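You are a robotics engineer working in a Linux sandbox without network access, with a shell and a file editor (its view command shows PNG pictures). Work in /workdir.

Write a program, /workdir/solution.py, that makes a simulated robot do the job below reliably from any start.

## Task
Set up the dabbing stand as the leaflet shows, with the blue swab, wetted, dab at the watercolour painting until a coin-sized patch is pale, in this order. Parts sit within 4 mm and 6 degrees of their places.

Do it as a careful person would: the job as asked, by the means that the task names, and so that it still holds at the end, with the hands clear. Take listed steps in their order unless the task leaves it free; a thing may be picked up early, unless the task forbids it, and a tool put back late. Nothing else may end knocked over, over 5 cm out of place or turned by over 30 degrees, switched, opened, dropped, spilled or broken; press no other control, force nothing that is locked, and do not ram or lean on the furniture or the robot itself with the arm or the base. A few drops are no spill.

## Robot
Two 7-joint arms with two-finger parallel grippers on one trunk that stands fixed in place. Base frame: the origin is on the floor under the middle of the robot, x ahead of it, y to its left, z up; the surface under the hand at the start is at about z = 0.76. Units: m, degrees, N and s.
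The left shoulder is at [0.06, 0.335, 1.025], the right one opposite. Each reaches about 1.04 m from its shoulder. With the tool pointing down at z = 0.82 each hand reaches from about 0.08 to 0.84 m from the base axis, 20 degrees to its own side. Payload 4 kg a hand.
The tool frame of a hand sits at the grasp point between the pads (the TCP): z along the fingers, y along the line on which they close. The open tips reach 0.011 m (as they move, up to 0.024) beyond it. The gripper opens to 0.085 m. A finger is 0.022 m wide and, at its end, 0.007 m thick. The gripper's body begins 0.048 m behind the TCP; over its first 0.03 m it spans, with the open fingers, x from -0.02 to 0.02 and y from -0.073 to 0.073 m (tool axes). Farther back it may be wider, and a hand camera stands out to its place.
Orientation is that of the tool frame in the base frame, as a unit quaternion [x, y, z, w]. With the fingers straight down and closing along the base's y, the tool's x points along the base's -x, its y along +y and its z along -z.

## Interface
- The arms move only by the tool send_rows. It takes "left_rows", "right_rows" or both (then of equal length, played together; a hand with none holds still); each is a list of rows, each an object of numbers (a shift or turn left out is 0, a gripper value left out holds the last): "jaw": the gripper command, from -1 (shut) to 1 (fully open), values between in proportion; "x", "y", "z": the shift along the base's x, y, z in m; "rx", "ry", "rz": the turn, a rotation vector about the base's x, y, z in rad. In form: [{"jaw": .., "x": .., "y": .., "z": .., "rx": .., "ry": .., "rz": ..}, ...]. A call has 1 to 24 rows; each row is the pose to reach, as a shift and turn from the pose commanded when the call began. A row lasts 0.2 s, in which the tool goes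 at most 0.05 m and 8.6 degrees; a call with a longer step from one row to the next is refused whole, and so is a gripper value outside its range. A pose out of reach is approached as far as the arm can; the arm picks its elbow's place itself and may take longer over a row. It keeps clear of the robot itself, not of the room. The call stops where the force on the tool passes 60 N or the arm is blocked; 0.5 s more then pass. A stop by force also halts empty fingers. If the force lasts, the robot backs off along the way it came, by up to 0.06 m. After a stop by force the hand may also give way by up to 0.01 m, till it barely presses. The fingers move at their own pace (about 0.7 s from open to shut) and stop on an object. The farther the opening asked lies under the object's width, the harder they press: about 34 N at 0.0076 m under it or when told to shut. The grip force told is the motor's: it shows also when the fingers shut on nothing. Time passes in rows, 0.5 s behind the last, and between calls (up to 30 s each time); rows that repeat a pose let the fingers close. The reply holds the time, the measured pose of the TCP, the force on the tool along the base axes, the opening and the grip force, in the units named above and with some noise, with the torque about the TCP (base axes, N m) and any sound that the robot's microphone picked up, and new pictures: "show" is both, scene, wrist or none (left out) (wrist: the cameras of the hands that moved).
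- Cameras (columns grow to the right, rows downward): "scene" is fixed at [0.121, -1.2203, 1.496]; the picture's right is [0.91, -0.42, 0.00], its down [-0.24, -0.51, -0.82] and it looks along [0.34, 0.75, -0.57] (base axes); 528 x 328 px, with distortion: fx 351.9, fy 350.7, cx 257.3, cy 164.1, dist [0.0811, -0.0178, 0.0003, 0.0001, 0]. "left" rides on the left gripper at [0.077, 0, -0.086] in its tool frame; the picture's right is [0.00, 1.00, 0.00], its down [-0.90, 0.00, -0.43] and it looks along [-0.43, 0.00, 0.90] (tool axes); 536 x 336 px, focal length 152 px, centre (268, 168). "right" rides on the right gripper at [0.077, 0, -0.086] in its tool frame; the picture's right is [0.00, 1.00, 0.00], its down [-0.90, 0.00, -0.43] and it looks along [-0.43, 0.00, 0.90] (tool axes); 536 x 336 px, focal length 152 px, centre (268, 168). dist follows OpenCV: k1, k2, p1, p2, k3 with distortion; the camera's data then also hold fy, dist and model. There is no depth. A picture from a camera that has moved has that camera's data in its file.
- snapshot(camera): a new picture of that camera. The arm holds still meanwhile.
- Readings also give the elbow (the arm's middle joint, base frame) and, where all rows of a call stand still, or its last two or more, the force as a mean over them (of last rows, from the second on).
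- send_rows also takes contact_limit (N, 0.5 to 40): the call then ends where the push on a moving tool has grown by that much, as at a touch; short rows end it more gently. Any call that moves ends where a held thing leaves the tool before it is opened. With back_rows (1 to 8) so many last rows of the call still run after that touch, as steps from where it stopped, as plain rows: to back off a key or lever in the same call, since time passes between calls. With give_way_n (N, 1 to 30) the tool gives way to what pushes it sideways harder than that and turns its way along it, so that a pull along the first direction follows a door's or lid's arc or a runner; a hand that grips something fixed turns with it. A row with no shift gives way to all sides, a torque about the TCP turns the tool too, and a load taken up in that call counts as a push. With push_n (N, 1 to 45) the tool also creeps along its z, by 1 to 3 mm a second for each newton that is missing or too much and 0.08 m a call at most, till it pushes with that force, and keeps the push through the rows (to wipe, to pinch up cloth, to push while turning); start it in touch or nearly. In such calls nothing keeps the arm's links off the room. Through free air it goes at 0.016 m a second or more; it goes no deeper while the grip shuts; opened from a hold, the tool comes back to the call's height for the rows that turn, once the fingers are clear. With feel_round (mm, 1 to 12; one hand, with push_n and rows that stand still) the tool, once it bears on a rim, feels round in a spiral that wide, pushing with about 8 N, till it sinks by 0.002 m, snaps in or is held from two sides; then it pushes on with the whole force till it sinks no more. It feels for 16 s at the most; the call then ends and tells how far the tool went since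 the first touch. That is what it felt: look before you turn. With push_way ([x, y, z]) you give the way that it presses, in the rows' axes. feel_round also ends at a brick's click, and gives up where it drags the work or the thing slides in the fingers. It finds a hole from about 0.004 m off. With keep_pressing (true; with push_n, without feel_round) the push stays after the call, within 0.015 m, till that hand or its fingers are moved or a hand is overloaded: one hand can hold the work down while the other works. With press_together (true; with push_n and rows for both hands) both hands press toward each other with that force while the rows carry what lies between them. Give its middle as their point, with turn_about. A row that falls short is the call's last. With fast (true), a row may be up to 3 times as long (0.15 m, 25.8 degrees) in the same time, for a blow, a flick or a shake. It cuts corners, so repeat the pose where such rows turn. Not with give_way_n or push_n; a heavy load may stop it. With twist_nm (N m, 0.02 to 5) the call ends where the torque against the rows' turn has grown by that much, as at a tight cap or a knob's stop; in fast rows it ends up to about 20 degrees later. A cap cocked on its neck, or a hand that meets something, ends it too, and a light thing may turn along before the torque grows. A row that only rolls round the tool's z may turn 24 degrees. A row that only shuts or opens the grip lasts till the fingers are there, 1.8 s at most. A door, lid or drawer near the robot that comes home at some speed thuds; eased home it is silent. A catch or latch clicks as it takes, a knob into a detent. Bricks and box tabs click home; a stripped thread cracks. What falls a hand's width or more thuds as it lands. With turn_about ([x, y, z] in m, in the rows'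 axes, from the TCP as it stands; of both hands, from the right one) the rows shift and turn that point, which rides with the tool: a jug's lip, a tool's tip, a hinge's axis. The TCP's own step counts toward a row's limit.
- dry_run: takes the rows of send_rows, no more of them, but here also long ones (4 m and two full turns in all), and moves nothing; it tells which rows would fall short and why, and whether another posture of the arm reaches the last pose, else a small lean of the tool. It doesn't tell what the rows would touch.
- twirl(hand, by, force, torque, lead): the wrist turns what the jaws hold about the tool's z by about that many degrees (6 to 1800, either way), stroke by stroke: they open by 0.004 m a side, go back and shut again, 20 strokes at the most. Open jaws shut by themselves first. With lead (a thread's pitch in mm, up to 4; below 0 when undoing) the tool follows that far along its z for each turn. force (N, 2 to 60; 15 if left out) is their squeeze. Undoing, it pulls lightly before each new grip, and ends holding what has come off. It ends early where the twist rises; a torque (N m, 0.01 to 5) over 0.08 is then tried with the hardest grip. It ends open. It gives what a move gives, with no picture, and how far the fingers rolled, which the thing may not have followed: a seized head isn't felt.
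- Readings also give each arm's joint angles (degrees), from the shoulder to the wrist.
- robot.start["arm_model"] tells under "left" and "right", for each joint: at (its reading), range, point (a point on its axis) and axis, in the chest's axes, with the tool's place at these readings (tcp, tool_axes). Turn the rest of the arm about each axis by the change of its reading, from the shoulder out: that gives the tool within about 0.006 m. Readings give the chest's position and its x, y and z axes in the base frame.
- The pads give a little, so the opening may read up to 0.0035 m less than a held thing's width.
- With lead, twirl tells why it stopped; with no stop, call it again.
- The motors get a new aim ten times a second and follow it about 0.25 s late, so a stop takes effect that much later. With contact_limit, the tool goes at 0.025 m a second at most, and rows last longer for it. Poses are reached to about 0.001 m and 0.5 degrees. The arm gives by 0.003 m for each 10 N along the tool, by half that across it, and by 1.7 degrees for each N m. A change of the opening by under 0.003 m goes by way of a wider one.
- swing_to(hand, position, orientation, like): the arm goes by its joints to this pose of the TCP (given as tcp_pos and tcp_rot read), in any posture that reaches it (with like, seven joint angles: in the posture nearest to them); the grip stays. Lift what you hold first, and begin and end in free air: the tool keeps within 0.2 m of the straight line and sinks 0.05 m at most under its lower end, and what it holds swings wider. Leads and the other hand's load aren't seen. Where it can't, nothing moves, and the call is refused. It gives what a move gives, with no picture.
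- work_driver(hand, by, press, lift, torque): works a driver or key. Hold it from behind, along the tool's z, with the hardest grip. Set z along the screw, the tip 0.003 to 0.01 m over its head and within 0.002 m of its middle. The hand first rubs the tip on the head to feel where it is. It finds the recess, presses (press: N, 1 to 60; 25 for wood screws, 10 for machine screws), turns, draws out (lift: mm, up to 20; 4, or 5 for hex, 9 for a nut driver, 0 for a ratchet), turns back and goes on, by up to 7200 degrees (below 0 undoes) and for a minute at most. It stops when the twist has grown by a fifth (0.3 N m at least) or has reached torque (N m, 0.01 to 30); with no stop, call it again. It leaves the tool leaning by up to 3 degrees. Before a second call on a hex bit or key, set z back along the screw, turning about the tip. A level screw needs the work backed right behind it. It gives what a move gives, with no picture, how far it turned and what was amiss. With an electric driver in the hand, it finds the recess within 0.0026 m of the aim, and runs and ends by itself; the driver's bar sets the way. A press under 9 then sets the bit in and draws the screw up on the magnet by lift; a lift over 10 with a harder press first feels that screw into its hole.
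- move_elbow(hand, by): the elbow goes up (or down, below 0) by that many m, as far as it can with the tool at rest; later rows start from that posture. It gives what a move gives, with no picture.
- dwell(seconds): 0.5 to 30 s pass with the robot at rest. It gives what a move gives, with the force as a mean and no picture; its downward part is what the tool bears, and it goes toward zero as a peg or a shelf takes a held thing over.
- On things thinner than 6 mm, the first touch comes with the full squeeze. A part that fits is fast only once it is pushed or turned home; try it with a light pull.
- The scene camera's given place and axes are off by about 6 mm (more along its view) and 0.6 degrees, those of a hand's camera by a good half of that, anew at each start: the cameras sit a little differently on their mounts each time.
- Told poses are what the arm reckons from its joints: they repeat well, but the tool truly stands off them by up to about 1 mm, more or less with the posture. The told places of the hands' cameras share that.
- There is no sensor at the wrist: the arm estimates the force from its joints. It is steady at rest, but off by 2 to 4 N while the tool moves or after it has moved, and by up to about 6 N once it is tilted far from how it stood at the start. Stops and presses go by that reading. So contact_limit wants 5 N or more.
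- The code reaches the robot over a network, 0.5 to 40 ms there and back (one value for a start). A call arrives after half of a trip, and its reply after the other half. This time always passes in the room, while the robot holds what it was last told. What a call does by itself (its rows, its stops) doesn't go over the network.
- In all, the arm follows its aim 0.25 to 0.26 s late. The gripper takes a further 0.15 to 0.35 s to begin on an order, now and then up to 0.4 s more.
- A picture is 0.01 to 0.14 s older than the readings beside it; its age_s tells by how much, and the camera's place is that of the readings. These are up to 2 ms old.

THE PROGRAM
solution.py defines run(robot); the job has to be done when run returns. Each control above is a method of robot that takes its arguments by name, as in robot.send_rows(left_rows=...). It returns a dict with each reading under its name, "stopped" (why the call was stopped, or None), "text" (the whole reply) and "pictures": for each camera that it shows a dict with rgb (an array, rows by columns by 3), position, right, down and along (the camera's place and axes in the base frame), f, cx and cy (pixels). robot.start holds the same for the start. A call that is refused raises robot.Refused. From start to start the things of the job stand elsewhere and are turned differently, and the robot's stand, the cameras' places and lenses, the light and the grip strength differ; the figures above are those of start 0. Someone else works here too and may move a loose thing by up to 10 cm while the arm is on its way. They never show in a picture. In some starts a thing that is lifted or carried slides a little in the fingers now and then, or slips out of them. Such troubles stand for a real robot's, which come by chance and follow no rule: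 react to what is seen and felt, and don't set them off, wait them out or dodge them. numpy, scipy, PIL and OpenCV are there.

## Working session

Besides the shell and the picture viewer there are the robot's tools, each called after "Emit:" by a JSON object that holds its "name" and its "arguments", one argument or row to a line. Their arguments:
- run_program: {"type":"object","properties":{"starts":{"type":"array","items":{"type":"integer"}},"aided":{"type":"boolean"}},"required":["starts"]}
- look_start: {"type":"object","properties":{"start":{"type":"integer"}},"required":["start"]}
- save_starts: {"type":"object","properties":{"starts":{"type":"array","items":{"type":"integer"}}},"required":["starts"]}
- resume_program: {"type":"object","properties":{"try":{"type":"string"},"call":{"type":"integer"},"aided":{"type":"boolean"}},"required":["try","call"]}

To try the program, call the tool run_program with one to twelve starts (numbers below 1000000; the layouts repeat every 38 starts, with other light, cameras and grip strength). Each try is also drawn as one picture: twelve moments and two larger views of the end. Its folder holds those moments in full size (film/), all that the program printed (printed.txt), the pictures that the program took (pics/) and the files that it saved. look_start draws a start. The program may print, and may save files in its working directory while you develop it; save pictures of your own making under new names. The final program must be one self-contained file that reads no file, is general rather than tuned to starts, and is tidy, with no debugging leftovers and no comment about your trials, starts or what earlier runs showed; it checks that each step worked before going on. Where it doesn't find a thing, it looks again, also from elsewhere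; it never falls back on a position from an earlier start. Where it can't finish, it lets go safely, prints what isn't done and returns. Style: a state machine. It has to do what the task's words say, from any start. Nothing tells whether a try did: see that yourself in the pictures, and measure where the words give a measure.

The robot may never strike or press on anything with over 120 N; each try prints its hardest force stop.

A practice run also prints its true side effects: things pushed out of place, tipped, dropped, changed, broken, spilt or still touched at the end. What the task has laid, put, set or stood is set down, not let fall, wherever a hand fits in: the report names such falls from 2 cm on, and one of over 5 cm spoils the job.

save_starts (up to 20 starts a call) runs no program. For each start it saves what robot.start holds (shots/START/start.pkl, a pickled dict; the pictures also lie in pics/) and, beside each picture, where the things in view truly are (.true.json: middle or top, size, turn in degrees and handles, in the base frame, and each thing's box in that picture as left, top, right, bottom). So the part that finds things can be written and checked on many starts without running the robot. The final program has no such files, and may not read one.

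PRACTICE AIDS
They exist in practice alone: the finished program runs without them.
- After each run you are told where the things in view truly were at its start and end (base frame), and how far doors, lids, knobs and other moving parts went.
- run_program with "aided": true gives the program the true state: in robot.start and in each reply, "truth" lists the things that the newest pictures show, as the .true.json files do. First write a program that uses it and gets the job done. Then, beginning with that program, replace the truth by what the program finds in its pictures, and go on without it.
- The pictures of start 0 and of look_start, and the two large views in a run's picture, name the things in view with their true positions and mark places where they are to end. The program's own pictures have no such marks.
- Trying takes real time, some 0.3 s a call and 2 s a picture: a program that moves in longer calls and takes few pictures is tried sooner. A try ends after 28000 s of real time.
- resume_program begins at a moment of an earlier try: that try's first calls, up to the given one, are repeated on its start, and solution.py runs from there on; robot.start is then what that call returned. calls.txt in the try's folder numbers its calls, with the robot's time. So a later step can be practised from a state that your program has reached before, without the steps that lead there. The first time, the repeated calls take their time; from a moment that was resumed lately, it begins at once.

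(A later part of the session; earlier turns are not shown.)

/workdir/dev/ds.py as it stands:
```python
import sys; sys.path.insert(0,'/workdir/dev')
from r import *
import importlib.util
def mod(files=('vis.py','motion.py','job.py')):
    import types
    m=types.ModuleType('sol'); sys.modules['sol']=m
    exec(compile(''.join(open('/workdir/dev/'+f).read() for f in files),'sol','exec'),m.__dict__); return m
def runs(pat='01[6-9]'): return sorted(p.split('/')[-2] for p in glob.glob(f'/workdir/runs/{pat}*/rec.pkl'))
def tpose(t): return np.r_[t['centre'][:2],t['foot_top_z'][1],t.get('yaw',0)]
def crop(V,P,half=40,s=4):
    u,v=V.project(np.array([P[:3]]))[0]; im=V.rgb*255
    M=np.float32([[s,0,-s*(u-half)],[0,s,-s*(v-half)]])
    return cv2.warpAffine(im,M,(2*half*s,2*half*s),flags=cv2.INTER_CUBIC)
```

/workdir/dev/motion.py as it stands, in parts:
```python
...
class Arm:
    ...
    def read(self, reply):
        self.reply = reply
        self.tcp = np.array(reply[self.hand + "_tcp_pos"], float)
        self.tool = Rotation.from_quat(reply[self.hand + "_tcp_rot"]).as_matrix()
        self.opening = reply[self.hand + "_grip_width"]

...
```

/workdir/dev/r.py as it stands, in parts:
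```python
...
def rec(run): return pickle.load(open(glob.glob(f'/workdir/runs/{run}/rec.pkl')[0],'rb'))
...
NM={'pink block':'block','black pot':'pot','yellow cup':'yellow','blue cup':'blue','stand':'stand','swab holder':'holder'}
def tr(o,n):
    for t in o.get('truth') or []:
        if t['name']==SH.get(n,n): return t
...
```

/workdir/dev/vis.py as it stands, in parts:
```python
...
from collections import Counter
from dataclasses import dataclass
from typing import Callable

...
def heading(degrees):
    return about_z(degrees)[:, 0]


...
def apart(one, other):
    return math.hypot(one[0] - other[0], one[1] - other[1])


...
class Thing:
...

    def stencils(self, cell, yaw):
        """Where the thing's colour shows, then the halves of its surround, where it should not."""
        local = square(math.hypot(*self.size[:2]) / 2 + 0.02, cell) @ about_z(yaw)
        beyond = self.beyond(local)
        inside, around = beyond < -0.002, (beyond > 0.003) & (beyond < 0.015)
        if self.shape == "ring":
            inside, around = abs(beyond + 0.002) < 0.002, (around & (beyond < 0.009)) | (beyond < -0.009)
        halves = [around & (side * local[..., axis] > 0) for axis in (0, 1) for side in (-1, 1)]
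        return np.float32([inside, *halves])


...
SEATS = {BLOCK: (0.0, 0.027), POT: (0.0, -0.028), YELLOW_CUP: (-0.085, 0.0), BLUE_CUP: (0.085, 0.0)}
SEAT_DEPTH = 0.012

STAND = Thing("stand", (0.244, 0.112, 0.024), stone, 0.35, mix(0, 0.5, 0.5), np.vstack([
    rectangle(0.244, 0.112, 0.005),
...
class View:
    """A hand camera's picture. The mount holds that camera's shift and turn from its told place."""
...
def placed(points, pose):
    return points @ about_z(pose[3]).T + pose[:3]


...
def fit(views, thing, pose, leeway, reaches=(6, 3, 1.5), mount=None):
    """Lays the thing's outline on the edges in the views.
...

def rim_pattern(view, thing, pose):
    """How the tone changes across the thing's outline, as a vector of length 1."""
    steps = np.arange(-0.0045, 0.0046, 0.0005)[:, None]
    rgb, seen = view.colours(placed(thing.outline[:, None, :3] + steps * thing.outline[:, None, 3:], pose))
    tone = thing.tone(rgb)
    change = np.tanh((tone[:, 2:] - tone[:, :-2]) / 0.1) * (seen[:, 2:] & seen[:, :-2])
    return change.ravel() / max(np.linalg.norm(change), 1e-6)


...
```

```bash
cd /workdir/dev; python3 - <<'E'
s=open('vis.py').read()
s=s.replace("from dataclasses import dataclass\n","from dataclasses import dataclass, replace\n")
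old='''    def stencils(self, cell, yaw):'''
new='''    def cocked(self, way):
        """The thing as it stands with one side on a rim: its top rises toward that bearing of its own frame."""
        outline = self.outline.copy()
        outline[:, 2] = 0.19 * outline[:, :3] @ heading(way)
        return replace(self, outline=outline)

    def stencils(self, cell, yaw):'''
s=s.replace(old,new)
old='''def rim_pattern(view, thing, pose):'''
new='''def fit_part(views, part, pose):
    """The fit of a part that may stand cocked, and the bearing in its own frame toward which it rises, or None."""
    level = fit(views, part, pose, (0.02, 0.006, 8))
    if level.match < 0.85:
        fits = {way: fit(views, part.cocked(way), level.pose, (0.02, 0.01, 8)) for way in range(0, 360, 30)}
        way = max(fits, key=lambda each: fits[each].match)
        if fits[way].match > level.match + 0.15:
            return fits[way], way
    return level, None


def rim_pattern(view, thing, pose):'''
s=s.replace(old,new); open('vis.py','w').write(s)
E
cat > t33.py <<'E'
from ds import *
from multiprocessing import Pool
def work(run):
    S=mod(); R=rec(run); out=[]; pics={c:o for t,o,c in R['log']}
    F=R['fits']
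    for k,(c,fn,name,nv,pose,m,v) in enumerate(F):
        if fn!='pick_part' or nv!=2: continue
        part=[p for p in S.SEATS if p.name==name][0]
        c0,_,_,_,p0,_,_=[f for f in F[:k] if f[2]==name][-1]
        h=list(pics[c]['pictures'])[-1]; Vs=[S.View(pics[x],h,R['mount'][h]) for x in(c0,c)]
        T=tr(pics[c],NM[name]); r,way=S.fit_part(Vs,part,p0)
        if way is not None or r.match<0.85:
            s=f"{run} {c} {name} old m{m:.2f} new m{r.match:.2f} way {way} tilt {T['tilt']} err {((r.pose[:3]-tpose(T)[:3])*1000).round(1)}"
            nxt=[f for f in F[k:k+2] if f[1]=='close_on']
            if nxt and way is not None:
                q=S.fit([S.View(pics[nxt[0][0]],h,R['mount'][h])],part.cocked(way),r.pose,(0.01,0.0003,8),(5,3,1.5)); s+=f' close m{q.match:.2f} d{S.apart(q.pose,r.pose)*1000:.1f}'
            out.append(s)
    return out
if __name__=='__main__':
    with Pool(2) as p: print('\n'.join(sum(p.map(work,runs('019')+runs('023')),[])))
E
time OMP_NUM_THREADS=1 python3 t33.py
```

```text
019_start13 314 black pot old m0.60 new m0.82 way None tilt 0 err [ 1.1 -0.7 -0.4]
019_start16 85 blue cup old m0.84 new m0.84 way None tilt 0 err [ 0.7 -0.   0.7]
019_start3 104 blue cup old m0.84 new m0.84 way None tilt 0 err [ 0.5  0.1 -0.3]
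023_start13 85 yellow cup old m0.52 new m0.98 way 180 tilt 9 err [ 3.3 -0.5 -6.4]
023_start13 88 yellow cup old m0.66 new m1.00 way 180 tilt 9 err [ 3.2 -0.2 -6.1] close m0.88 d4.8
023_start13 94 yellow cup old m0.57 new m0.98 way 180 tilt 9 err [ 3.2 -0.3 -5.3]
023_start13 97 yellow cup old m0.68 new m0.98 way 180 tilt 9 err [ 3.  -0.2 -5.4] close m0.86 d4.3
023_start13 123 yellow cup old m0.66 new m0.98 way 180 tilt 9 err [ 3.3 -0.3 -5.9] close m0.96 d3.5
023_start13 129 yellow cup old m0.70 new m1.00 way 180 tilt 9 err [ 3.  -0.2 -4.9] close m0.77 d4.5
023_start13 135 yellow cup old m0.68 new m0.96 way 180 tilt 9 err [ 3.4 -0.4 -5.9] close m0.75 d0.3
023_start13 141 yellow cup old m0.59 new m0.86 way 180 tilt 9 err [ 3.1 -0.4 -6.2]
023_start13 156 yellow cup old m0.61 new m0.98 way 180 tilt 9 err [ 3.4 -0.5 -5.9] close m0.55 d0.2
023_start13 162 yellow cup old m0.62 new m0.95 way 180 tilt 9 err [ 3.2 -0.2 -5.6] close m0.88 d2.6
023_start13 168 yellow cup old m0.66 new m0.96 way 180 tilt 9 err [ 2.8 -0.3 -5.2] close m0.86 d4.5
023_start13 174 yellow cup old m0.64 new m0.93 way 180 tilt 9 err [ 3.  -0.3 -5.3] close m0.54 d0.6
023_start13 208 yellow cup old m0.57 new m1.00 way 180 tilt 9 err [ 3.1 -0.4 -5.2]
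023_start13 211 yellow cup old m0.62 new m0.95 way 180 tilt 9 err [ 3.3 -0.3 -5.9] close m0.80 d6.0
023_start13 217 yellow cup old m0.57 new m0.93 way 180 tilt 9 err [ 3.1 -0.3 -5.4]
023_start13 220 yellow cup old m0.62 new m0.95 way 180 tilt 9 err [ 3.4 -0.3 -6. ] close m0.88 d2.4
023_start13 245 yellow cup old m0.52 new m1.00 way 180 tilt 9 err [ 2.6  1.  -5.4]
023_start13 248 yellow cup old m0.55 new m1.00 way 180 tilt 9 err [ 2.8  1.1 -5.5]
023_start13 251 yellow cup old m0.41 new m0.98 way 180 tilt 9 err [ 2.4  1.  -4.8]
023_start13 254 yellow cup old m0.55 new m0.98 way 180 tilt 9 err [ 2.5  1.2 -5.1]
023_start13 269 yellow cup old m0.61 new m0.96 way 150 tilt 9 err [ 2.8  0.7 -5.6] close m0.73 d0.2
023_start13 275 yellow cup old m0.59 new m0.98 way 180 tilt 9 err [ 2.9  1.  -5.7]
023_start13 278 yellow cup old m0.59 new m0.98 way 180 tilt 9 err [ 2.5  0.9 -5. ]
023_start13 281 yellow cup old m0.54 new m0.98 way 150 tilt 9 err [ 2.7  0.6 -5.4]
real	0m6.422s
user	0m8.375s
sys	0m0.373s
```

```bash
cd /workdir/dev; python3 - <<'E'
s=open('vis.py').read()
a=s.index('def fit_part'); b=s.index('def rim_pattern')
s=s[:a]+'''def fit_part(views, part, pose, height):
    """The part's fit, and the way in which its top rises if it stands cocked; the pose is then that once it is squared."""
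    level = fit(views, part, pose, (0.02, height, 8))
    if level.match < 0.85:
        fits = {way: fit(views, part.cocked(way), level.pose, (0.02, 0.01, 8)) for way in range(0, 360, 30)}
        way, best = max(fits.items(), key=lambda each: each[1].match)
        if best.match > level.match + 0.15:
            rise = heading(best.pose[3] + way)
            best.pose[:3] += COCKED * (part.grip_depth - 0.008) * rise
            return best, rise
    return level, np.zeros(3)


'''+s[b:]
s=s.replace("outline[:, 2] = 0.19 * outline","outline[:, 2] = COCKED * outline")
s=s.replace("SEAT_DEPTH = 0.012\n","SEAT_DEPTH = 0.012\nCOCKED = 0.19       # the slope of a part that is wedged in its recess or has one side on the rim\n")
open('vis.py','w').write(s)
E
cat > t34.py <<'E'
from ds import *
from multiprocessing import Pool
def work(run):
    S=mod(); R=rec(run); out=[]; pics={c:o for t,o,c in R['log']}
    F=R['fits']; n=0
    for k,(c,fn,name,nv,pose,m,v) in enumerate(F):
        if fn!='sits': continue
        part=[p for p in S.SEATS if p.name==name][0]
        h=list(pics[c]['pictures'])[-1]; V=S.View(pics[c],h,R['mount'][h])
        T=tr(pics[c],NM[name]); St=tr(pics[c],'stand')
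        if not St or not T: continue
        seat=np.r_[S.placed(np.r_[S.SEATS[part],part.height-0.012],tpose(St)),St['yaw']]
        r,rise=S.fit_part([V],part,seat,0.0003); n+=1
        d=S.apart(r.pose,seat)*1000
        if rise.any() or r.match<0.8 or d>2.5: out.append(f"{run} {c} {R['calls'][c][1][-18:]} {name} old m{m:.2f} new m{r.match:.2f} rise {rise.round(1)} tilt {T['tilt']} d{d:.1f}")
    return out+[f'{run} n={n}']
if __name__=='__main__':
    with Pool(2) as p: print('\n'.join(sum(p.map(work,runs('017')+runs('019')+runs('023')),[])))
E
time OMP_NUM_THREADS=1 python3 t34.py
```

```text
017_start2 n=8
017_start3 n=8
017_start4 98 ode/seat_part/look blue cup old m0.79 new m0.79 rise [0. 0. 0.] tilt 0 d0.8
017_start4 103 e/check_stand/look pink block old m0.81 new m0.98 rise [-0.3  1.   0. ] tilt 0 d2.5
017_start4 n=8
017_start6 n=12
019_start10 113 e/check_stand/look pink block old m0.78 new m1.00 rise [-0.  1.  0.] tilt 0 d3.2
019_start10 219 e/check_stand/look pink block old m0.78 new m1.00 rise [-0.5  0.9  0. ] tilt 0 d4.5
019_start10 n=20
019_start11 n=2
019_start12 n=16
019_start13 276 e/check_stand/look yellow cup old m1.00 new m1.00 rise [0. 0. 0.] tilt 0 d2.7
019_start13 276 e/check_stand/look blue cup old m0.77 new m0.79 rise [0. 0. 0.] tilt 0 d2.1
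019_start13 277 e/check_stand/look yellow cup old m1.00 new m1.00 rise [0. 0. 0.] tilt 0 d2.8
019_start13 n=16
019_start15 108 e/check_stand/look pink block old m0.84 new m1.00 rise [-0.9  0.4  0. ] tilt 0 d1.9
019_start15 108 e/check_stand/look blue cup old m0.79 new m0.77 rise [0. 0. 0.] tilt 0 d2.0
019_start15 n=8
019_start16 100 e/check_stand/look pink block old m0.80 new m1.00 rise [-1.   0.3  0. ] tilt 0 d3.9
019_start16 175 e/check_stand/look pink block old m0.83 new m1.00 rise [-0.3 -0.9  0. ] tilt 0 d6.1
019_start16 n=12
019_start3 n=9
019_start7 n=12
023_start10 101 e/check_stand/look pink block old m0.81 new m1.00 rise [-0.  1.  0.] tilt 0 d2.1
023_start10 n=8
023_start13 78 ode/seat_part/look yellow cup old m0.68 new m1.00 rise [-1.  0.  0.] tilt 9 d3.2
023_start13 n=3
023_start15 108 e/check_stand/look pink block old m0.81 new m1.00 rise [-1. -0.  0.] tilt 0 d3.9
023_start15 304 e/check_stand/look blue cup old m0.80 new m0.77 rise [0. 0. 0.] tilt 0 d1.9
023_start15 n=12
023_start16 301 e/check_stand/look pink block old m0.81 new m1.00 rise [-0.8 -0.7  0. ] tilt 0 d6.1
023_start16 301 e/check_stand/look blue cup old m0.79 new m0.75 rise [0. 0. 0.] tilt 0 d2.0
023_start16 n=12
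023_start21 n=13
023_start3 n=12
real	0m4.429s
user	0m7.405s
sys	0m0.527s
```

```bash
cd /workdir/dev; wc -l vis.py motion.py job.py tail.py mk.sh; cat mk.sh; cat vis.py
```

```text
  518 vis.py
  172 motion.py
  732 job.py
   29 tail.py
    6 mk.sh
 1457 total
#!/bin/bash
# mk.sh final | dev [STOP_AT] [extra.py]
cd /workdir/dev
if [ "$1" = final ]; then cat vis.py motion.py job.py > ../solution.py
else cat vis.py motion.py job.py tail.py $3 > ../solution.py; [ -n "$2" ] && sed -i "s/^STOP_AT=None/STOP_AT='$2'/" ../solution.py; fi
python3 -c "import sys;sys.path.insert(0,'/workdir');sys.dont_write_bytecode=True;import solution" && echo built
"""Sets up the dabbing stand, then dabs a coin-sized patch of the painting pale with the wet blue swab."""
import copy
import itertools
import math
from collections import Counter
from dataclasses import dataclass, replace
from typing import Callable

import cv2
import numpy as np
from scipy.optimize import least_squares
from scipy.spatial.transform import Rotation

UP = np.array([0.0, 0.0, 1.0])
TABLE = 0.76


class Setback(Exception):
    """A step did not work out; the job decides anew what to do."""


# ---------------------------------------------------------------- geometry

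def turn(vector):
    return Rotation.from_rotvec(vector).as_matrix()


def about_z(degrees):
    cos, sin = math.cos(math.radians(degrees)), math.sin(math.radians(degrees))
    return np.array([[cos, -sin, 0.0], [sin, cos, 0.0], [0.0, 0.0, 1.0]])


def heading(degrees):
    return about_z(degrees)[:, 0]


def at_height(place, z):
    return np.array([place[0], place[1], z])


def apart(one, other):
    return math.hypot(one[0] - other[0], one[1] - other[1])


def wrapped(angle, period):
    return (angle + period / 2) % period - period / 2


def unit(vectors):
    return vectors / np.linalg.norm(vectors, axis=-1, keepdims=True)


def ramp(value, low, high):
    return np.clip((value - low) / (high - low), 0, 1)


def box_corners(xs, ys, zs):
    return np.array([(x, y, z) for x in xs for y in ys for z in zs])


def square(reach, cell):
    """A level grid of points round the origin, with x down its rows and y along them."""
    steps = np.arange(-round(reach / cell), round(reach / cell) + 1) * cell
    return np.stack(np.meshgrid(steps, steps, [0.0], indexing="ij"), -1)[:, :, 0]


def circle(radius, count, middle=(0, 0)):
    """Points of a level outline, each with its outward normal."""
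    normals = np.array([heading(360 * k / count) for k in range(count)])
    return np.hstack([normals * radius + [*middle, 0], normals])


def rectangle(length, width, gap, middle=(0, 0)):
    points = []
    for quarter in range(4):
        normal, along = heading(90 * quarter), heading(90 * quarter + 90)
        out, side = (width / 2, length / 2) if quarter % 2 else (length / 2, width / 2)
        for share in np.linspace(-1, 1, round(2 * side / gap)):
            points.append(np.r_[normal * out + along * share * (side - 0.003) + [*middle, 0], normal])
    return np.array(points)


def hole(outline):
    return outline * [1, 1, 1, -1, -1, -1]


def tip_reach(opening):
    """How far the fingertips reach beyond the TCP."""
    return 0.024 - 0.013 * (max(opening, 0.0) / 0.085) ** 2.5


# ---------------------------------------------------------------- what the things look like

def tints(rgb):
    """Red and blue against green, as log ratios."""
    logs = np.log(np.maximum(rgb, 0) + 0.02)
    return logs[..., 0] - logs[..., 1], logs[..., 2] - logs[..., 1]


def saturation(rgb):
    return 1 - rgb.min(-1) / np.maximum(rgb.max(-1), 0.02)


def pink(rgb):
    warm, cool = tints(rgb)
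    return ramp(warm, 0.1, 0.28) * ramp(warm, 0.7, 0.55) * ramp(cool, -0.05, 0.05) * ramp(rgb[..., 0], 0.3, 0.55)


def black(rgb):
    return ramp(rgb.max(-1), 0.32, 0.12)


def yellow(rgb):
    warm, cool = tints(rgb)
    return ramp(warm, 0.55, 0.3) * ramp(cool, -0.2, -0.5) * ramp(rgb[..., 1], 0.15, 0.4)


def blue(rgb):
    warm, cool = tints(rgb)
    return ramp(cool - warm, 0.1, 0.6) * ramp(rgb[..., 2], 0.1, 0.35)


def stone(rgb):
    return ramp(abs(tints(rgb)[0]), 0.45, 0.2) * np.minimum(rgb[..., 1] + 0.1, 1)


def painted(rgb):
    return ramp(saturation(rgb), 0.2, 0.4) * ramp(rgb.max(-1), 0.6, 0.75)


def mix(*shares):
    return lambda rgb: rgb @ np.float32(shares)


def bright_pink(rgb):
    return np.maximum(mix(1, -1.8, 1)(rgb), 0) * rgb[..., 2]


def stick_blue(rgb):
    return mix(-0.7, -0.7, 1)(rgb)


def bluish(rgb, around):
    """How blue a thin line is, allowing for the red that bleeds into it from around."""
    cool = mix(-1, 0, 1)
    return ramp(cool(rgb) - 0.5 * np.minimum(cool(around), 0), -0.05, 0.08)


def dim_light(rgb):
    """Brightness that levels off early, so that only the edges of black count."""
    return 0.3 * np.tanh(rgb.mean(-1) / 0.25)


@dataclass(frozen=True, eq=False)
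class Thing:
    """A thing, known by its top face. Its pose is that face's middle and turn: x, y, z, degrees."""
    name: str
    size: tuple
    colour: Callable            # from 0 to 1: how much a pixel looks like the thing
    least_score: float
    tone: Callable = None       # a measure of a pixel that falls along the outline's normals
    outline: np.ndarray = None
    shape: str = "box"          # as its colour shows from above: box, disc or ring
    grip_depth: float = 0.0
    plain: bool = False         # its sides look like its top, so that only the silhouette shows

    @property
    def height(self):
        return self.size[2]

    @property
    def is_round(self):
        return self.shape != "box"

    def bulk(self, pose):
        """Points whose hull holds the thing."""
        if self.is_round:
            rim = circle(self.size[0] / 2, 12)[:, :3]
            points = np.vstack([rim, rim - UP * self.height])
        else:
            points = box_corners((-0.5, 0.5), (-0.5, 0.5), (-1, 0)) * self.size
        return pose[:3] + points @ about_z(pose[3]).T

    def beyond(self, local):
        """How far these points of the thing's own frame lie outside it, seen from above."""
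        if self.is_round:
            return np.linalg.norm(local[..., :2], axis=-1) - self.size[0] / 2
        return np.maximum(abs(local[..., 0]) - self.size[0] / 2, abs(local[..., 1]) - self.size[1] / 2)

    def cocked(self, way):
        """The thing as it stands with one side on a rim: its top rises toward that bearing of its own frame."""
        outline = self.outline.copy()
        outline[:, 2] = COCKED * outline[:, :3] @ heading(way)
        return replace(self, outline=outline)

    def stencils(self, cell, yaw):
        """Where the thing's colour shows, then the halves of its surround, where it should not."""
        local = square(math.hypot(*self.size[:2]) / 2 + 0.02, cell) @ about_z(yaw)
        beyond = self.beyond(local)
        inside, around = beyond < -0.002, (beyond > 0.003) & (beyond < 0.015)
        if self.shape == "ring":
            inside, around = abs(beyond + 0.002) < 0.002, (around & (beyond < 0.009)) | (beyond < -0.009)
        halves = [around & (side * local[..., axis] > 0) for axis in (0, 1) for side in (-1, 1)]
        return np.float32([inside, *halves])


BLOCK = Thing("pink block", (0.060, 0.036, 0.028), pink, 0.45, bright_pink,
              rectangle(0.060, 0.036, 0.003), "box", 0.015)
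POT = Thing("black pot", (0.034, 0.034, 0.040), black, 0.33, dim_light,
            hole(circle(0.014, 40)), "disc", 0.023)
YELLOW_CUP = Thing("yellow cup", (0.052, 0.052, 0.044), yellow, 0.3, mix(0.5, 0.6, -0.5),
                   hole(circle(0.023, 56)), "ring", 0.027)
BLUE_CUP = Thing("blue cup", (0.052, 0.052, 0.044), blue, 0.22, mix(-0.3, 0, 1),
                 hole(circle(0.023, 56)), "ring", 0.027)

# The leaflet's steps in their order, each with the part's recess in the stand's frame.
SEATS = {BLOCK: (0.0, 0.027), POT: (0.0, -0.028), YELLOW_CUP: (-0.085, 0.0), BLUE_CUP: (0.085, 0.0)}
SEAT_DEPTH = 0.012
COCKED = 0.19       # the slope of a part that is wedged in its recess or has one side on the rim

STAND = Thing("stand", (0.244, 0.112, 0.024), stone, 0.35, mix(0, 0.5, 0.5), np.vstack([
    rectangle(0.244, 0.112, 0.005),
    hole(rectangle(0.062, 0.038, 0.005, SEATS[BLOCK])),
    hole(circle(0.018, 22, SEATS[POT])),
    hole(circle(0.027, 32, SEATS[YELLOW_CUP])),
    hole(circle(0.027, 32, SEATS[BLUE_CUP]))]))
HOLDER = Thing("swab holder", (0.044, 0.044, 0.024), stone, 0.25, mix(-0.3, 0.5, 0.5), rectangle(0.044, 0.044, 0.003),
               plain=True)
SWAB = Thing("swab", (0.005, 0.005, 0.074), blue, 0.3)
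PAINTING = Thing("painting", (0.171, 0.122, 0.001), painted, 0.5)

STICK, STICK_LENGTH = 0.0026, 0.044     # of the swab's blue stick, between its cotton ends
HOLE_DEPTH = 0.018      # of the swab holder
SWAB_PIVOT = 0.0065     # a swab leans in that hole about the point this far over its foot


# ---------------------------------------------------------------- seeing

class View:
    """A hand camera's picture. The mount holds that camera's shift and turn from its told place."""

    def __init__(self, reply, hand, mount):
        picture = reply["pictures"][hand]
        self.told_place = np.array(picture["position"], float)
        self.told_axes = np.array([picture[axis] for axis in ("right", "down", "along")], float).T
        self.focal = picture["f"]
        self.middle = np.array([picture["cx"], picture["cy"]], float) - 0.5
        self.set_mount(mount)
        rgb = np.asarray(picture["rgb"], np.float32)
        self.free = np.ones(rgb.shape[:2], np.uint8)
        tool = Rotation.from_quat(reply[hand + "_tcp_rot"]).as_matrix()
        for piece in self.gripper_pieces(reply[hand + "_grip_width"]):
            self.hide(reply[hand + "_tcp_pos"] + piece @ tool.T, 1)
        self.rgb = rgb / np.clip(np.percentile(rgb[self.free > 0].max(-1), 92), 140, 255)

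    @staticmethod
    def gripper_pieces(opening):
        half, tip = opening / 2, tip_reach(opening)
        yield box_corners((-0.03, 0.018), (-0.04, 0.04), (-0.075, -0.052))
        for side in (-1, 1):
            yield box_corners((-0.011, 0.011), (side * half, side * (half + 0.008)), (tip - 0.04, tip))
            yield np.vstack([
                box_corners((-0.014, 0.014), (side * (half + 0.005), side * (half + 0.014)), (tip - 0.022,)),
                box_corners((-0.02, 0.02), (side * (half + 0.005), side * (half + 0.03)), (tip - 0.045,)),
                box_corners((-0.02, 0.02), (side * 0.012, side * (0.05 + half / 2)), (-0.075,))])

    def set_mount(self, mount):
        self.place = self.told_place + self.told_axes @ mount[:3]
        self.axes = self.told_axes @ turn(mount[3:])

    def project(self, points):
        local = (points - self.place) @ self.axes
        return self.middle + self.focal * local[..., :2] / np.maximum(local[..., 2:], 0.005)

    def behind(self, points, z):
        """Where the lines of sight to these points pass that height."""
        rays = points - self.place
        return self.place + rays * (z - self.place[2]) / rays[..., 2:]

    def hide(self, points, margin):
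        hull = cv2.convexHull(np.clip(self.project(points), -4000, 4000).round().astype(np.int32))
        cv2.fillConvexPoly(self.free, hull, 0)
        cv2.polylines(self.free, [hull], True, 0, 2 * margin + 1)

    def without(self, bulks):
        """The same view, less what these bodies cover."""
        view = copy.copy(self)
        view.free = self.free.copy()
        for points in bulks:
            view.hide(points, 2)
        return view

    @staticmethod
    def sample(image, pixels, how=cv2.INTER_LINEAR):
        pixels = pixels.astype(np.float32)
        return cv2.remap(image, pixels[..., 0], pixels[..., 1], how, borderValue=0)

    def colours(self, places):
        """The colours at a grid of places, and which of them are in sight."""
        pixels = self.project(places)
        return self.sample(self.rgb, pixels), self.sample(self.free, pixels, cv2.INTER_NEAREST) > 0


def search(view, thing, near, reach, foot=TABLE):
    """Up to five rough poses where the thing's colour and shape show, each after its score, best first."""
    cell, yaw_step = (0.006, 6) if thing.size[0] > 0.1 else (0.002, 15)
    places = at_height(near, foot + thing.height) + square(reach + thing.size[0], cell)
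    rgb, seen = view.colours(places)
    seen = seen.astype(np.float32)
    colour = thing.colour(rgb).astype(np.float32) * seen
    yaws = [0] if thing.is_round else range(0, 90 if thing.size[0] == thing.size[1] else 180, yaw_step)
    scores = []
    for yaw in yaws:
        means, in_sight = [], True
        for stencil, needed in zip(thing.stencils(cell, yaw), (0.7, 0.3, 0.3, 0.3, 0.3)):
            weight = cv2.filter2D(seen, -1, stencil, borderType=cv2.BORDER_CONSTANT)
            means.append(cv2.filter2D(colour, -1, stencil, borderType=cv2.BORDER_CONSTANT) / np.maximum(weight, 1))
            in_sight = in_sight & (weight > needed * stencil.sum())
        scores.append((means[0] - np.max(means[1:], 0)) * in_sight)
    best = np.max(scores, 0) * (np.linalg.norm(places[..., :2] - near[:2], axis=-1) <= reach)
    found = []
    while len(found) < 5 and best.max() > thing.least_score:
        peak = np.unravel_index(best.argmax(), best.shape)
        found.append((float(best[peak]), np.r_[places[peak], yaws[int(np.argmax([s[peak] for s in scores]))]]))
        best = best * (np.linalg.norm(places - places[peak], axis=-1) > thing.size[0])
    return found


def placed(points, pose):
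    return points @ about_z(pose[3]).T + pose[:3]


def edges(view, thing, pose, reach):
    """The outline's points, the edges next to them, their normals, and whether they are sharp and in sight."""
    points, outward = thing.outline[:, :3], thing.outline[:, 3:]
    if thing.plain:
        facing = (((view.place - pose[:3]) @ about_z(pose[3]) - points) * outward).sum(1) > 0
        points = points - np.outer(facing, thing.height * UP)
    pixels = view.project(placed(points, pose))
    tangents = view.project(placed(points + 1e-4 * np.cross(UP, outward), pose)) - pixels
    normals = tangents[:, ::-1] * [-1, 1] / np.maximum(np.linalg.norm(tangents, axis=1, keepdims=True), 1e-9)
    steps = np.arange(-reach - 0.75, reach + 0.76, 0.25)
    probes = pixels[:, None] + steps[None, :, None] * normals[:, None]
    tone = view.sample(thing.tone(view.rgb), probes, cv2.INTER_CUBIC)
    clear = view.sample(view.free, probes, cv2.INTER_NEAREST) > 0
    fall = (tone[:, :-4] - tone[:, 4:]) * (clear[:, :-4] & clear[:, 4:])
    peak, each = fall[:, 1:-1].argmax(1) + 1, np.arange(len(pixels))
    before, top, after = fall[each, peak - 1], fall[each, peak], fall[each, peak + 1]
    shift = steps[peak + 2] + 0.125 * (before - after) / np.minimum(before - 2 * top + after, -1e-6)
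    visible = clear[:, abs(steps) <= 1.5].all(1)
    sharp = visible & (top > 0.02) & (top >= before) & (top >= after)
    return points, pixels + shift[:, None] * normals, normals, sharp, visible


@dataclass
class Fit:
    pose: np.ndarray
    mount: np.ndarray
    match: float        # the share of the outline in sight that lies on an edge, in the worst view
    visible: float

    @property
    def good(self):
        return self.match > 0.6 and self.visible > 0.2

    @property
    def merit(self):
        return self.match * self.good


def fit(views, thing, pose, leeway, reaches=(6, 3, 1.5), mount=None):
    """Lays the thing's outline on the edges in the views.

    leeway: how far the pose may be off across, in height and in turn. reaches: how many pixels away
    edges are sought, round by round. Given a mount, it fits that too.
    """
    across, height, yaw = leeway
    start = np.r_[pose, 0.0, np.zeros(6) if mount is None else mount]
    spread = np.r_[across, across, height, 0 if thing.is_round else yaw, 0.5,
                   np.repeat([0.008, 0.015], 3) * (mount is not None)]
    free, guess = spread > 0, np.zeros(np.count_nonzero(spread))

    def unpack(unknowns):
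        """The pose, the pixels by which blur shifts the edges, and the mount."""
        values = start.copy()
        values[free] += unknowns * spread[free]
        for each in views if mount is not None else ():
            each.set_mount(values[5:])
        return values

    def misses(unknowns):
        values = unpack(unknowns)
        return [(((each.project(placed(points, values)) - pixels) * normals).sum(1) + values[4])[sharp]
                for each, (points, pixels, normals, sharp, _) in zip(views, found)]

    for reach in reaches:
        found = [edges(view, thing, unpack(guess), reach) for view in views]
        guess = least_squares(lambda unknowns: np.concatenate([*misses(unknowns), 0.4 * unknowns]), guess,
                              loss="cauchy", f_scale=max(0.3, reach / 5), max_nfev=25).x
    result = unpack(guess)
    found = [edges(view, thing, result, 3) for view in views]
    in_sight = [each[-1] for each in found]
    match = min(np.sum(abs(miss) < 0.9) / max(seen.sum(), 1) for miss, seen in zip(misses(guess), in_sight))
    return Fit(result[:4], result[5:], float(match), float(min(seen.mean() for seen in in_sight)))


def fit_rough(view, thing, pose, height=0.003, reaches=(6, 3, 1.5)):
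    """The best fit from a pose that a search gave. A plain thing's colour doesn't show how it is turned."""
    guesses = [pose + [0, 0, 0, yaw] for yaw in ((0, 30, 60) if thing.plain else (0,))]
    return max((fit([view], thing, guess, (0.02, height, 15), reaches) for guess in guesses), key=lambda each: each.match)


def fit_part(views, part, pose, height):
    """The part's fit, and the way in which its top rises if it stands cocked; the pose is then that once it is squared."""
    level = fit(views, part, pose, (0.02, height, 8))
    if level.match < 0.85:
        fits = {way: fit(views, part.cocked(way), level.pose, (0.02, 0.01, 8)) for way in range(0, 360, 30)}
        way, best = max(fits.items(), key=lambda each: each[1].match)
        if best.match > level.match + 0.15:
            rise = heading(best.pose[3] + way)
            best.pose[:3] += COCKED * (part.grip_depth - 0.008) * rise
            return best, rise
    return level, np.zeros(3)


def rim_pattern(view, thing, pose):
    """How the tone changes across the thing's outline, as a vector of length 1."""
    steps = np.arange(-0.0045, 0.0046, 0.0005)[:, None]
    rgb, seen = view.colours(placed(thing.outline[:, None, :3] + steps * thing.outline[:, None, 3:], pose))
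    tone = thing.tone(rgb)
    change = np.tanh((tone[:, 2:] - tone[:, :-2]) / 0.1) * (seen[:, 2:] & seen[:, :-2])
    return change.ravel() / max(np.linalg.norm(change), 1e-6)


def swab_shows(view, middles, axes):
    """For each swab with such a middle and axis: how well a thin blue line shows there, with two light ends."""
    steps = np.arange(-0.033, 0.0331, 0.002)
    points, on_stick = middles[:, None] + steps[:, None] * axes[:, None], abs(steps) < STICK_LENGTH / 2
    pixels = view.project(points)
    along = pixels[:, -1:] - pixels[:, :1]
    length = np.maximum(np.linalg.norm(along, axis=-1, keepdims=True), 1e-6)
    gap = np.maximum(0.004 * view.focal / np.linalg.norm(points - view.place, axis=-1, keepdims=True), 2.5)
    across = gap * along[..., ::-1] * [-1, 1] / length
    rgb, seen = view.colours(points)
    sides = np.array([view.sample(view.rgb, pixels + side * across) for side in (-1, 1)])
    line = np.tanh((stick_blue(rgb) - stick_blue(sides).max(0)) / 0.25) * bluish(rgb, sides.mean(0)) * seen
    ends = np.minimum(*(ramp(rgb[:, side * steps > 0.024].min(-1), 0.15, 0.4).mean(1) for side in (-1, 1)))
    stick, beyond = line[:, on_stick], np.maximum(line[:, ~on_stick], 0)
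    return ((stick.mean(1) - beyond.mean(1)) * ends - 0.5 * stick.std(1)) * ramp(length.ravel(), 8, 26)


def likeliest_swab(views, middles, axes):
    """The score, middle and axis of the best of these swabs."""
    middles, axes = (each.reshape(-1, 3) for each in np.broadcast_arrays(middles, unit(axes)))
    scores = np.mean([swab_shows(view, middles, axes) for view in views], 0)
    best = scores.argmax()
    return float(scores[best]), middles[best], axes[best]


def standing_swab(views, floor):
    """The foot and axis of the swab that stands or leans in the hole with this floor; None if none shows."""
    axes = unit(UP + square(0.26, 0.0125))
    score, middle, axis = likeliest_swab(views, floor + SWAB_PIVOT * UP + (SWAB.height / 2 - SWAB_PIVOT) * axes, axes)
    return (middle - SWAB.height / 2 * axis, axis) if score > 0.14 else None


def sight_swab(view, near, reach):
    """The score, middle and axis of what looks most like a swab that lies, leans or stands round that place."""
    places = at_height(near, TABLE) + square(reach, 0.0015)
    rgb, seen = view.colours(places)
    thin = cv2.morphologyEx(stick_blue(rgb), cv2.MORPH_TOPHAT, np.ones((7, 7))) * bluish(rgb, cv2.blur(rgb, (9, 9)))
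    places = places.reshape(-1, 3)[np.argsort(-(thin * seen).ravel())[:1200]]
    found = []
    for pitch, yaws in ((0, range(0, 180, 5)), (30, range(0, 360, 8)), (60, range(0, 360, 15)), (90, (0,))):
        rise = math.sin(math.radians(pitch))
        middles = view.behind(places, TABLE + 0.003 + rise * SWAB.height / 2)
        found += [likeliest_swab([view], middles, math.sqrt(1 - rise ** 2) * heading(yaw) + rise * UP) for yaw in yaws]
    return max(found, key=lambda each: each[0])


def locate_swab(views, near):
    """The score, middle and axis of the swab that these views show round that place."""
    heights, found = TABLE + np.arange(0.002, 0.09, 0.001)[:, None], []
    for view in views:
        _, middle, axis = sight_swab(view, near, 0.07)
        one, other = (view.behind(middle + side * STICK_LENGTH / 2 * axis, heights) for side in (-1, 1))
        found.append(refine_swab(views, *likeliest_swab(views, (one[:, None] + other) / 2, other - one[:, None])[1:]))
    return max(found, key=lambda each: each[0])


def refine_swab(views, middle, axis):
    """The score, middle and axis of the best of many swabs scattered ever more closely round this one."""
    chance = np.random.default_rng(0)
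    for spread in (0.002, 0.001, 0.0005, 0.0003):
        shifts, bends = spread * chance.normal(size=(2, 1500, 3))
        score, middle, axis = likeliest_swab(views, middle + shifts, axis + 40 * bends)
    return score, middle, axis


def settled(axis):
    """The axis of a loose swab: one that seems nearly level lies flat, one that seems nearly upright stands."""
    return UP if abs(axis[2]) > 0.995 else unit(axis * [1, 1, abs(axis[2]) > 0.1])


def clutter(view, places, reach):
    """How much there is round each place of this grid, within about so many cells, that isn't bare table."""
    rgb, seen = view.colours(places)
    unlike = np.linalg.norm(rgb - np.median(rgb[seen], 0), axis=-1)
    return 1 - cv2.GaussianBlur(ramp(unlike, 0.25, 0.06) * seen, (0, 0), reach / 2, borderType=cv2.BORDER_CONSTANT)


def pigment(view, places):
    """How strong the paint is at these places, against the white of the paper."""
    rgb, seen = view.colours(places)
    white = rgb.min(-1) >= np.percentile(rgb.min(-1)[seen], 93)
    return cv2.GaussianBlur(saturation(rgb / rgb[white & seen].mean(0)) * seen, (0, 0), 1)
```

```bash
cd /workdir/dev; cat motion.py; cat tail.py
```

```text
# ---------------------------------------------------------------- moving

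WRIST = 0.31            # from the TCP back to the wrist
FREE_HEIGHT = 0.95      # from here up, the hand passes over everything in the work area
HOME_POSTURE = [-35, 32, -85, 90, 32, 90, 130]      # elbow out, every joint far from its ends


def pointing(yaw, tilt=0.0):
    """Tool axes with the fingers down, turned by yaw, and their tips swung forward by tilt."""
    return about_z(yaw) @ turn([0, -math.radians(tilt), 0]) @ np.diag([-1.0, 1.0, -1.0])


@dataclass(frozen=True)
class Stance:
    """A pose of the tool. The yaw is not wrapped, so that it tells which way round the wrist goes."""
    place: np.ndarray
    yaw: float
    tilt: float = 0.0

    @property
    def axes(self):
        return pointing(self.yaw, self.tilt)

    @property
    def wrist(self):
        return self.place - WRIST * self.axes[:, 2]

    def shifted(self, by):
        return Stance(self.place + by, self.yaw, self.tilt)

    def at(self, z):
        return Stance(at_height(self.place, z), self.yaw, self.tilt)

    def backed(self, by):
        return self.shifted(-by * self.axes[:, 2])


def way(start, goals, step=0.048, turn_step=7.0):
    """Stances a row apart on straight lines through the goals, with soft starts and stops."""
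    stances = []
    for goal in goals:
        origin = np.r_[start.place, start.yaw, start.tilt]
        change = np.r_[goal.place, goal.yaw, goal.tilt] - origin
        length = max(np.linalg.norm(change[:3]) / step, np.linalg.norm(change[3:]) / turn_step)
        speeds = np.ones(1) if length < 0.25 else np.r_[0.25, 0.7, np.ones(math.ceil(max(length - 1.9, 0))), 0.7, 0.25]
        for values in origin + np.cumsum(speeds / speeds.sum())[:, None] * change:
            stances.append(Stance(values[:3], values[3], values[4]))
        start = goal
    return stances


class Arm:
    def __init__(self, robot, hand):
        self.robot, self.hand = robot, hand
        self.side = 1 if hand == "left" else -1
        self.shoulder = np.array([0.06, 0.335 * self.side, 1.025])
        self.home = Stance(np.array([0.40, 0.22 * self.side, 1.10]), 0.0)
        self.parked = Stance(np.array([0.33, 0.58 * self.side, 1.02]), 70.0 * self.side)
        self.mount = np.zeros(6)
        self.read(robot.start)
        self.adopt(0.0)

    def read(self, reply):
        self.reply = reply
        self.tcp = np.array(reply[self.hand + "_tcp_pos"], float)
        self.tool = Rotation.from_quat(reply[self.hand + "_tcp_rot"]).as_matrix()
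        self.opening = reply[self.hand + "_grip_width"]

    def adopt(self, rough_yaw):
        """Takes the measured pose for the commanded one."""
        yaw = rough_yaw + wrapped(math.degrees(math.atan2(-self.tool[0, 1], self.tool[1, 1])) - rough_yaw, 360)
        tilt = math.degrees(math.atan2(self.tool[:, 2] @ heading(yaw), -self.tool[2, 2]))
        self.aim, self.aim_axes = Stance(self.tcp.copy(), yaw, tilt), self.tool.copy()

    @property
    def lag(self):
        """By how much the tool stays behind its aim."""
        return self.aim.place - self.tcp

    def view(self):
        """The picture that came with the last move, else a new one."""
        if self.hand not in self.reply["pictures"]:
            self.reply = {**self.reply, "pictures": self.robot.snapshot(camera=self.hand)["pictures"]}
        return View(self.reply, self.hand, self.mount)

    def yaw_at(self, place, twist):
        """The yaw that points away from the shoulder, turned by twist the way the wrist has room."""
        return math.degrees(math.atan2(place[1] - self.shoulder[1], place[0] - self.shoulder[0])) + self.side * twist

    def twist_of(self, stance):
        return self.side * (stance.yaw - self.yaw_at(stance.place, 0))

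    def stretch(self, stance):
        return float(np.linalg.norm(stance.wrist - self.shoulder))

    def within_reach(self, stance):
        """The stance, drawn in toward the shoulder if it lies too far out."""
        out = stance.wrist - self.shoulder
        share = math.sqrt(max(0.71 ** 2 - out[2] ** 2, 0.0)) / math.hypot(*out[:2])
        return stance.shifted(at_height(out, 0) * min(share - 1, 0))

    def rows(self, stances, opening=None):
        rows, rotation = [], np.zeros(3)
        for stance in stances:
            short = Rotation.from_matrix(stance.axes @ self.aim_axes.T).as_rotvec()
            rotation = short - 2 * math.pi * unit(short) if short @ rotation < -3 else short
            values = map(float, np.r_[stance.place - self.aim.place, rotation])
            rows.append(dict(zip(("x", "y", "z", "rx", "ry", "rz"), values)))
            if opening is not None:
                rows[-1]["jaw"] = float(np.clip(opening / 0.0425 - 1, -1, 1))
        return {self.hand + "_rows": rows}

    def can_pass(self, goals):
        stances, start = [], self.aim
        for goal in goals:
            stances += [Stance((start.place + goal.place) / 2, (start.yaw + goal.yaw) / 2,
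                               (start.tilt + goal.tilt) / 2), goal]
            start = goal
        try:
            return "every row is in reach" in self.robot.dry_run(**self.rows(stances))["text"]
        except self.robot.Refused:
            return False

    def follow(self, stances, opening=None, look=False, **feel):
        """Plays the stances. A call that feels its way tells whether it got through; any other has to."""
        for first in range(0, len(stances), 24):
            batch, goal = stances[first:first + 24], stances[first:first + 24][-1]
            show = "wrist" if look and first + 24 >= len(stances) else "none"
            self.read(self.robot.send_rows(**self.rows(batch, opening), show=show, **feel))
            askew = Rotation.from_matrix(self.tool @ goal.axes.T).magnitude() > math.radians(3)
            if self.reply["stopped"] or askew or np.linalg.norm(self.tcp - goal.place) > 0.004 or "push_n" in feel:
                self.adopt((self.aim.yaw + goal.yaw) / 2)
                if feel:
                    return False
                raise Setback(self.reply["stopped"] or f"the {self.hand} hand fell short")
            self.aim, self.aim_axes = goal, goal.axes
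        return True

    def go(self, *goals, step=0.048, **options):
        return self.follow(way(self.aim, goals, step), **options)

    def look(self, *goals, step=0.048, **options):
        stances = way(self.aim, goals, step)
        self.follow(stances + [stances[-1] if stances else self.aim], look=True, **options)
        return self.view()

    def grip(self, opening, look=False):
        self.follow([self.aim] * 3, opening, look, contact_limit=40)

    def risen(self):
        return self.within_reach(self.aim.at(max(self.aim.place[2], FREE_HEIGHT)))

    def withdraw(self, goal):
        """Up and to the goal, as far as the present posture allows."""
        for stance in (self.aim.at(max(self.aim.place[2], TABLE + 0.13)), self.risen(), goal):
            try:
                if np.linalg.norm(stance.place - self.aim.place) > 0.002 or stance is goal:
                    self.go(stance)
            except Setback as trouble:
                print(f"On the way out: {trouble}")

    def go_home(self):
        """Ends in the home posture, whichever way the joints were wound."""
        self.withdraw(self.home)
        self.read(self.robot.swing_to(hand=self.hand, position=self.home.place.tolist(), like=HOME_POSTURE,
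                                      orientation=Rotation.from_matrix(self.home.axes).as_quat().tolist()))
        if np.linalg.norm(self.tcp - self.home.place) > 0.004:
            self.adopt(0.0)
            raise Setback(f"the {self.hand} hand did not get home")
        self.aim, self.aim_axes = self.home, self.home.axes




# ======== dev only
import pickle, sys, inspect
STOP_AT=None
class Rec:
    def __init__(s,r):
        s.r=r; s.start=r.start; s.Refused=r.Refused; s.log=[]; s.tag='start'; s.calls=[]; s.note('start',{},r.start)
    def note(s,n,k,o):
        f=[x.function for x in inspect.stack(0)[2:12] if x.function not in('run','<lambda>','follow','<module>','_run')]
        tag='/'.join(f[::-1][-4:])
        s.calls.append((n,tag,{a:b for a,b in k.items() if not a.endswith('rows')},{a:b for a,b in o.items() if a not in('pictures','truth','text')},o['text'][:260] if o.get('stopped') or n=='dry_run' or 'push_n' in k else ''))
        if o.get('pictures'): s.log.append((tag,{a:b for a,b in o.items() if a!='text'},len(s.calls)-1))
        return o
    def __getattr__(s,n):
        f=getattr(s.r,n)
        return lambda **k: s.note(n,k,f(**k))
FITS=[]
_fit=fit
def fit(views,thing,*a,**k):
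    r=_fit(views,thing,*a,**k); FITS.append((len(REC.calls)-1,sys._getframe(1).f_code.co_name,thing.name,len(views),r.pose.copy(),r.match,r.visible)); return r
def run(robot):
    global REC
    REC=r=Rec(robot); j=Job(r)
    if STOP_AT=='short':
        j.rounds=j.rounds[:2]; j.rounds[0]=j.rounds[0][:4]; j.rounds[1]=j.rounds[1][:4]; j.pale=True
    elif STOP_AT: setattr(j,STOP_AT,j.finish)
    try: j.run()
    finally: pickle.dump({'log':r.log,'calls':r.calls,'fits':FITS,'mount':{a.hand:a.mount for a in(j.left,j.right)},'patch':j.patch},open('rec.pkl','wb'))
```

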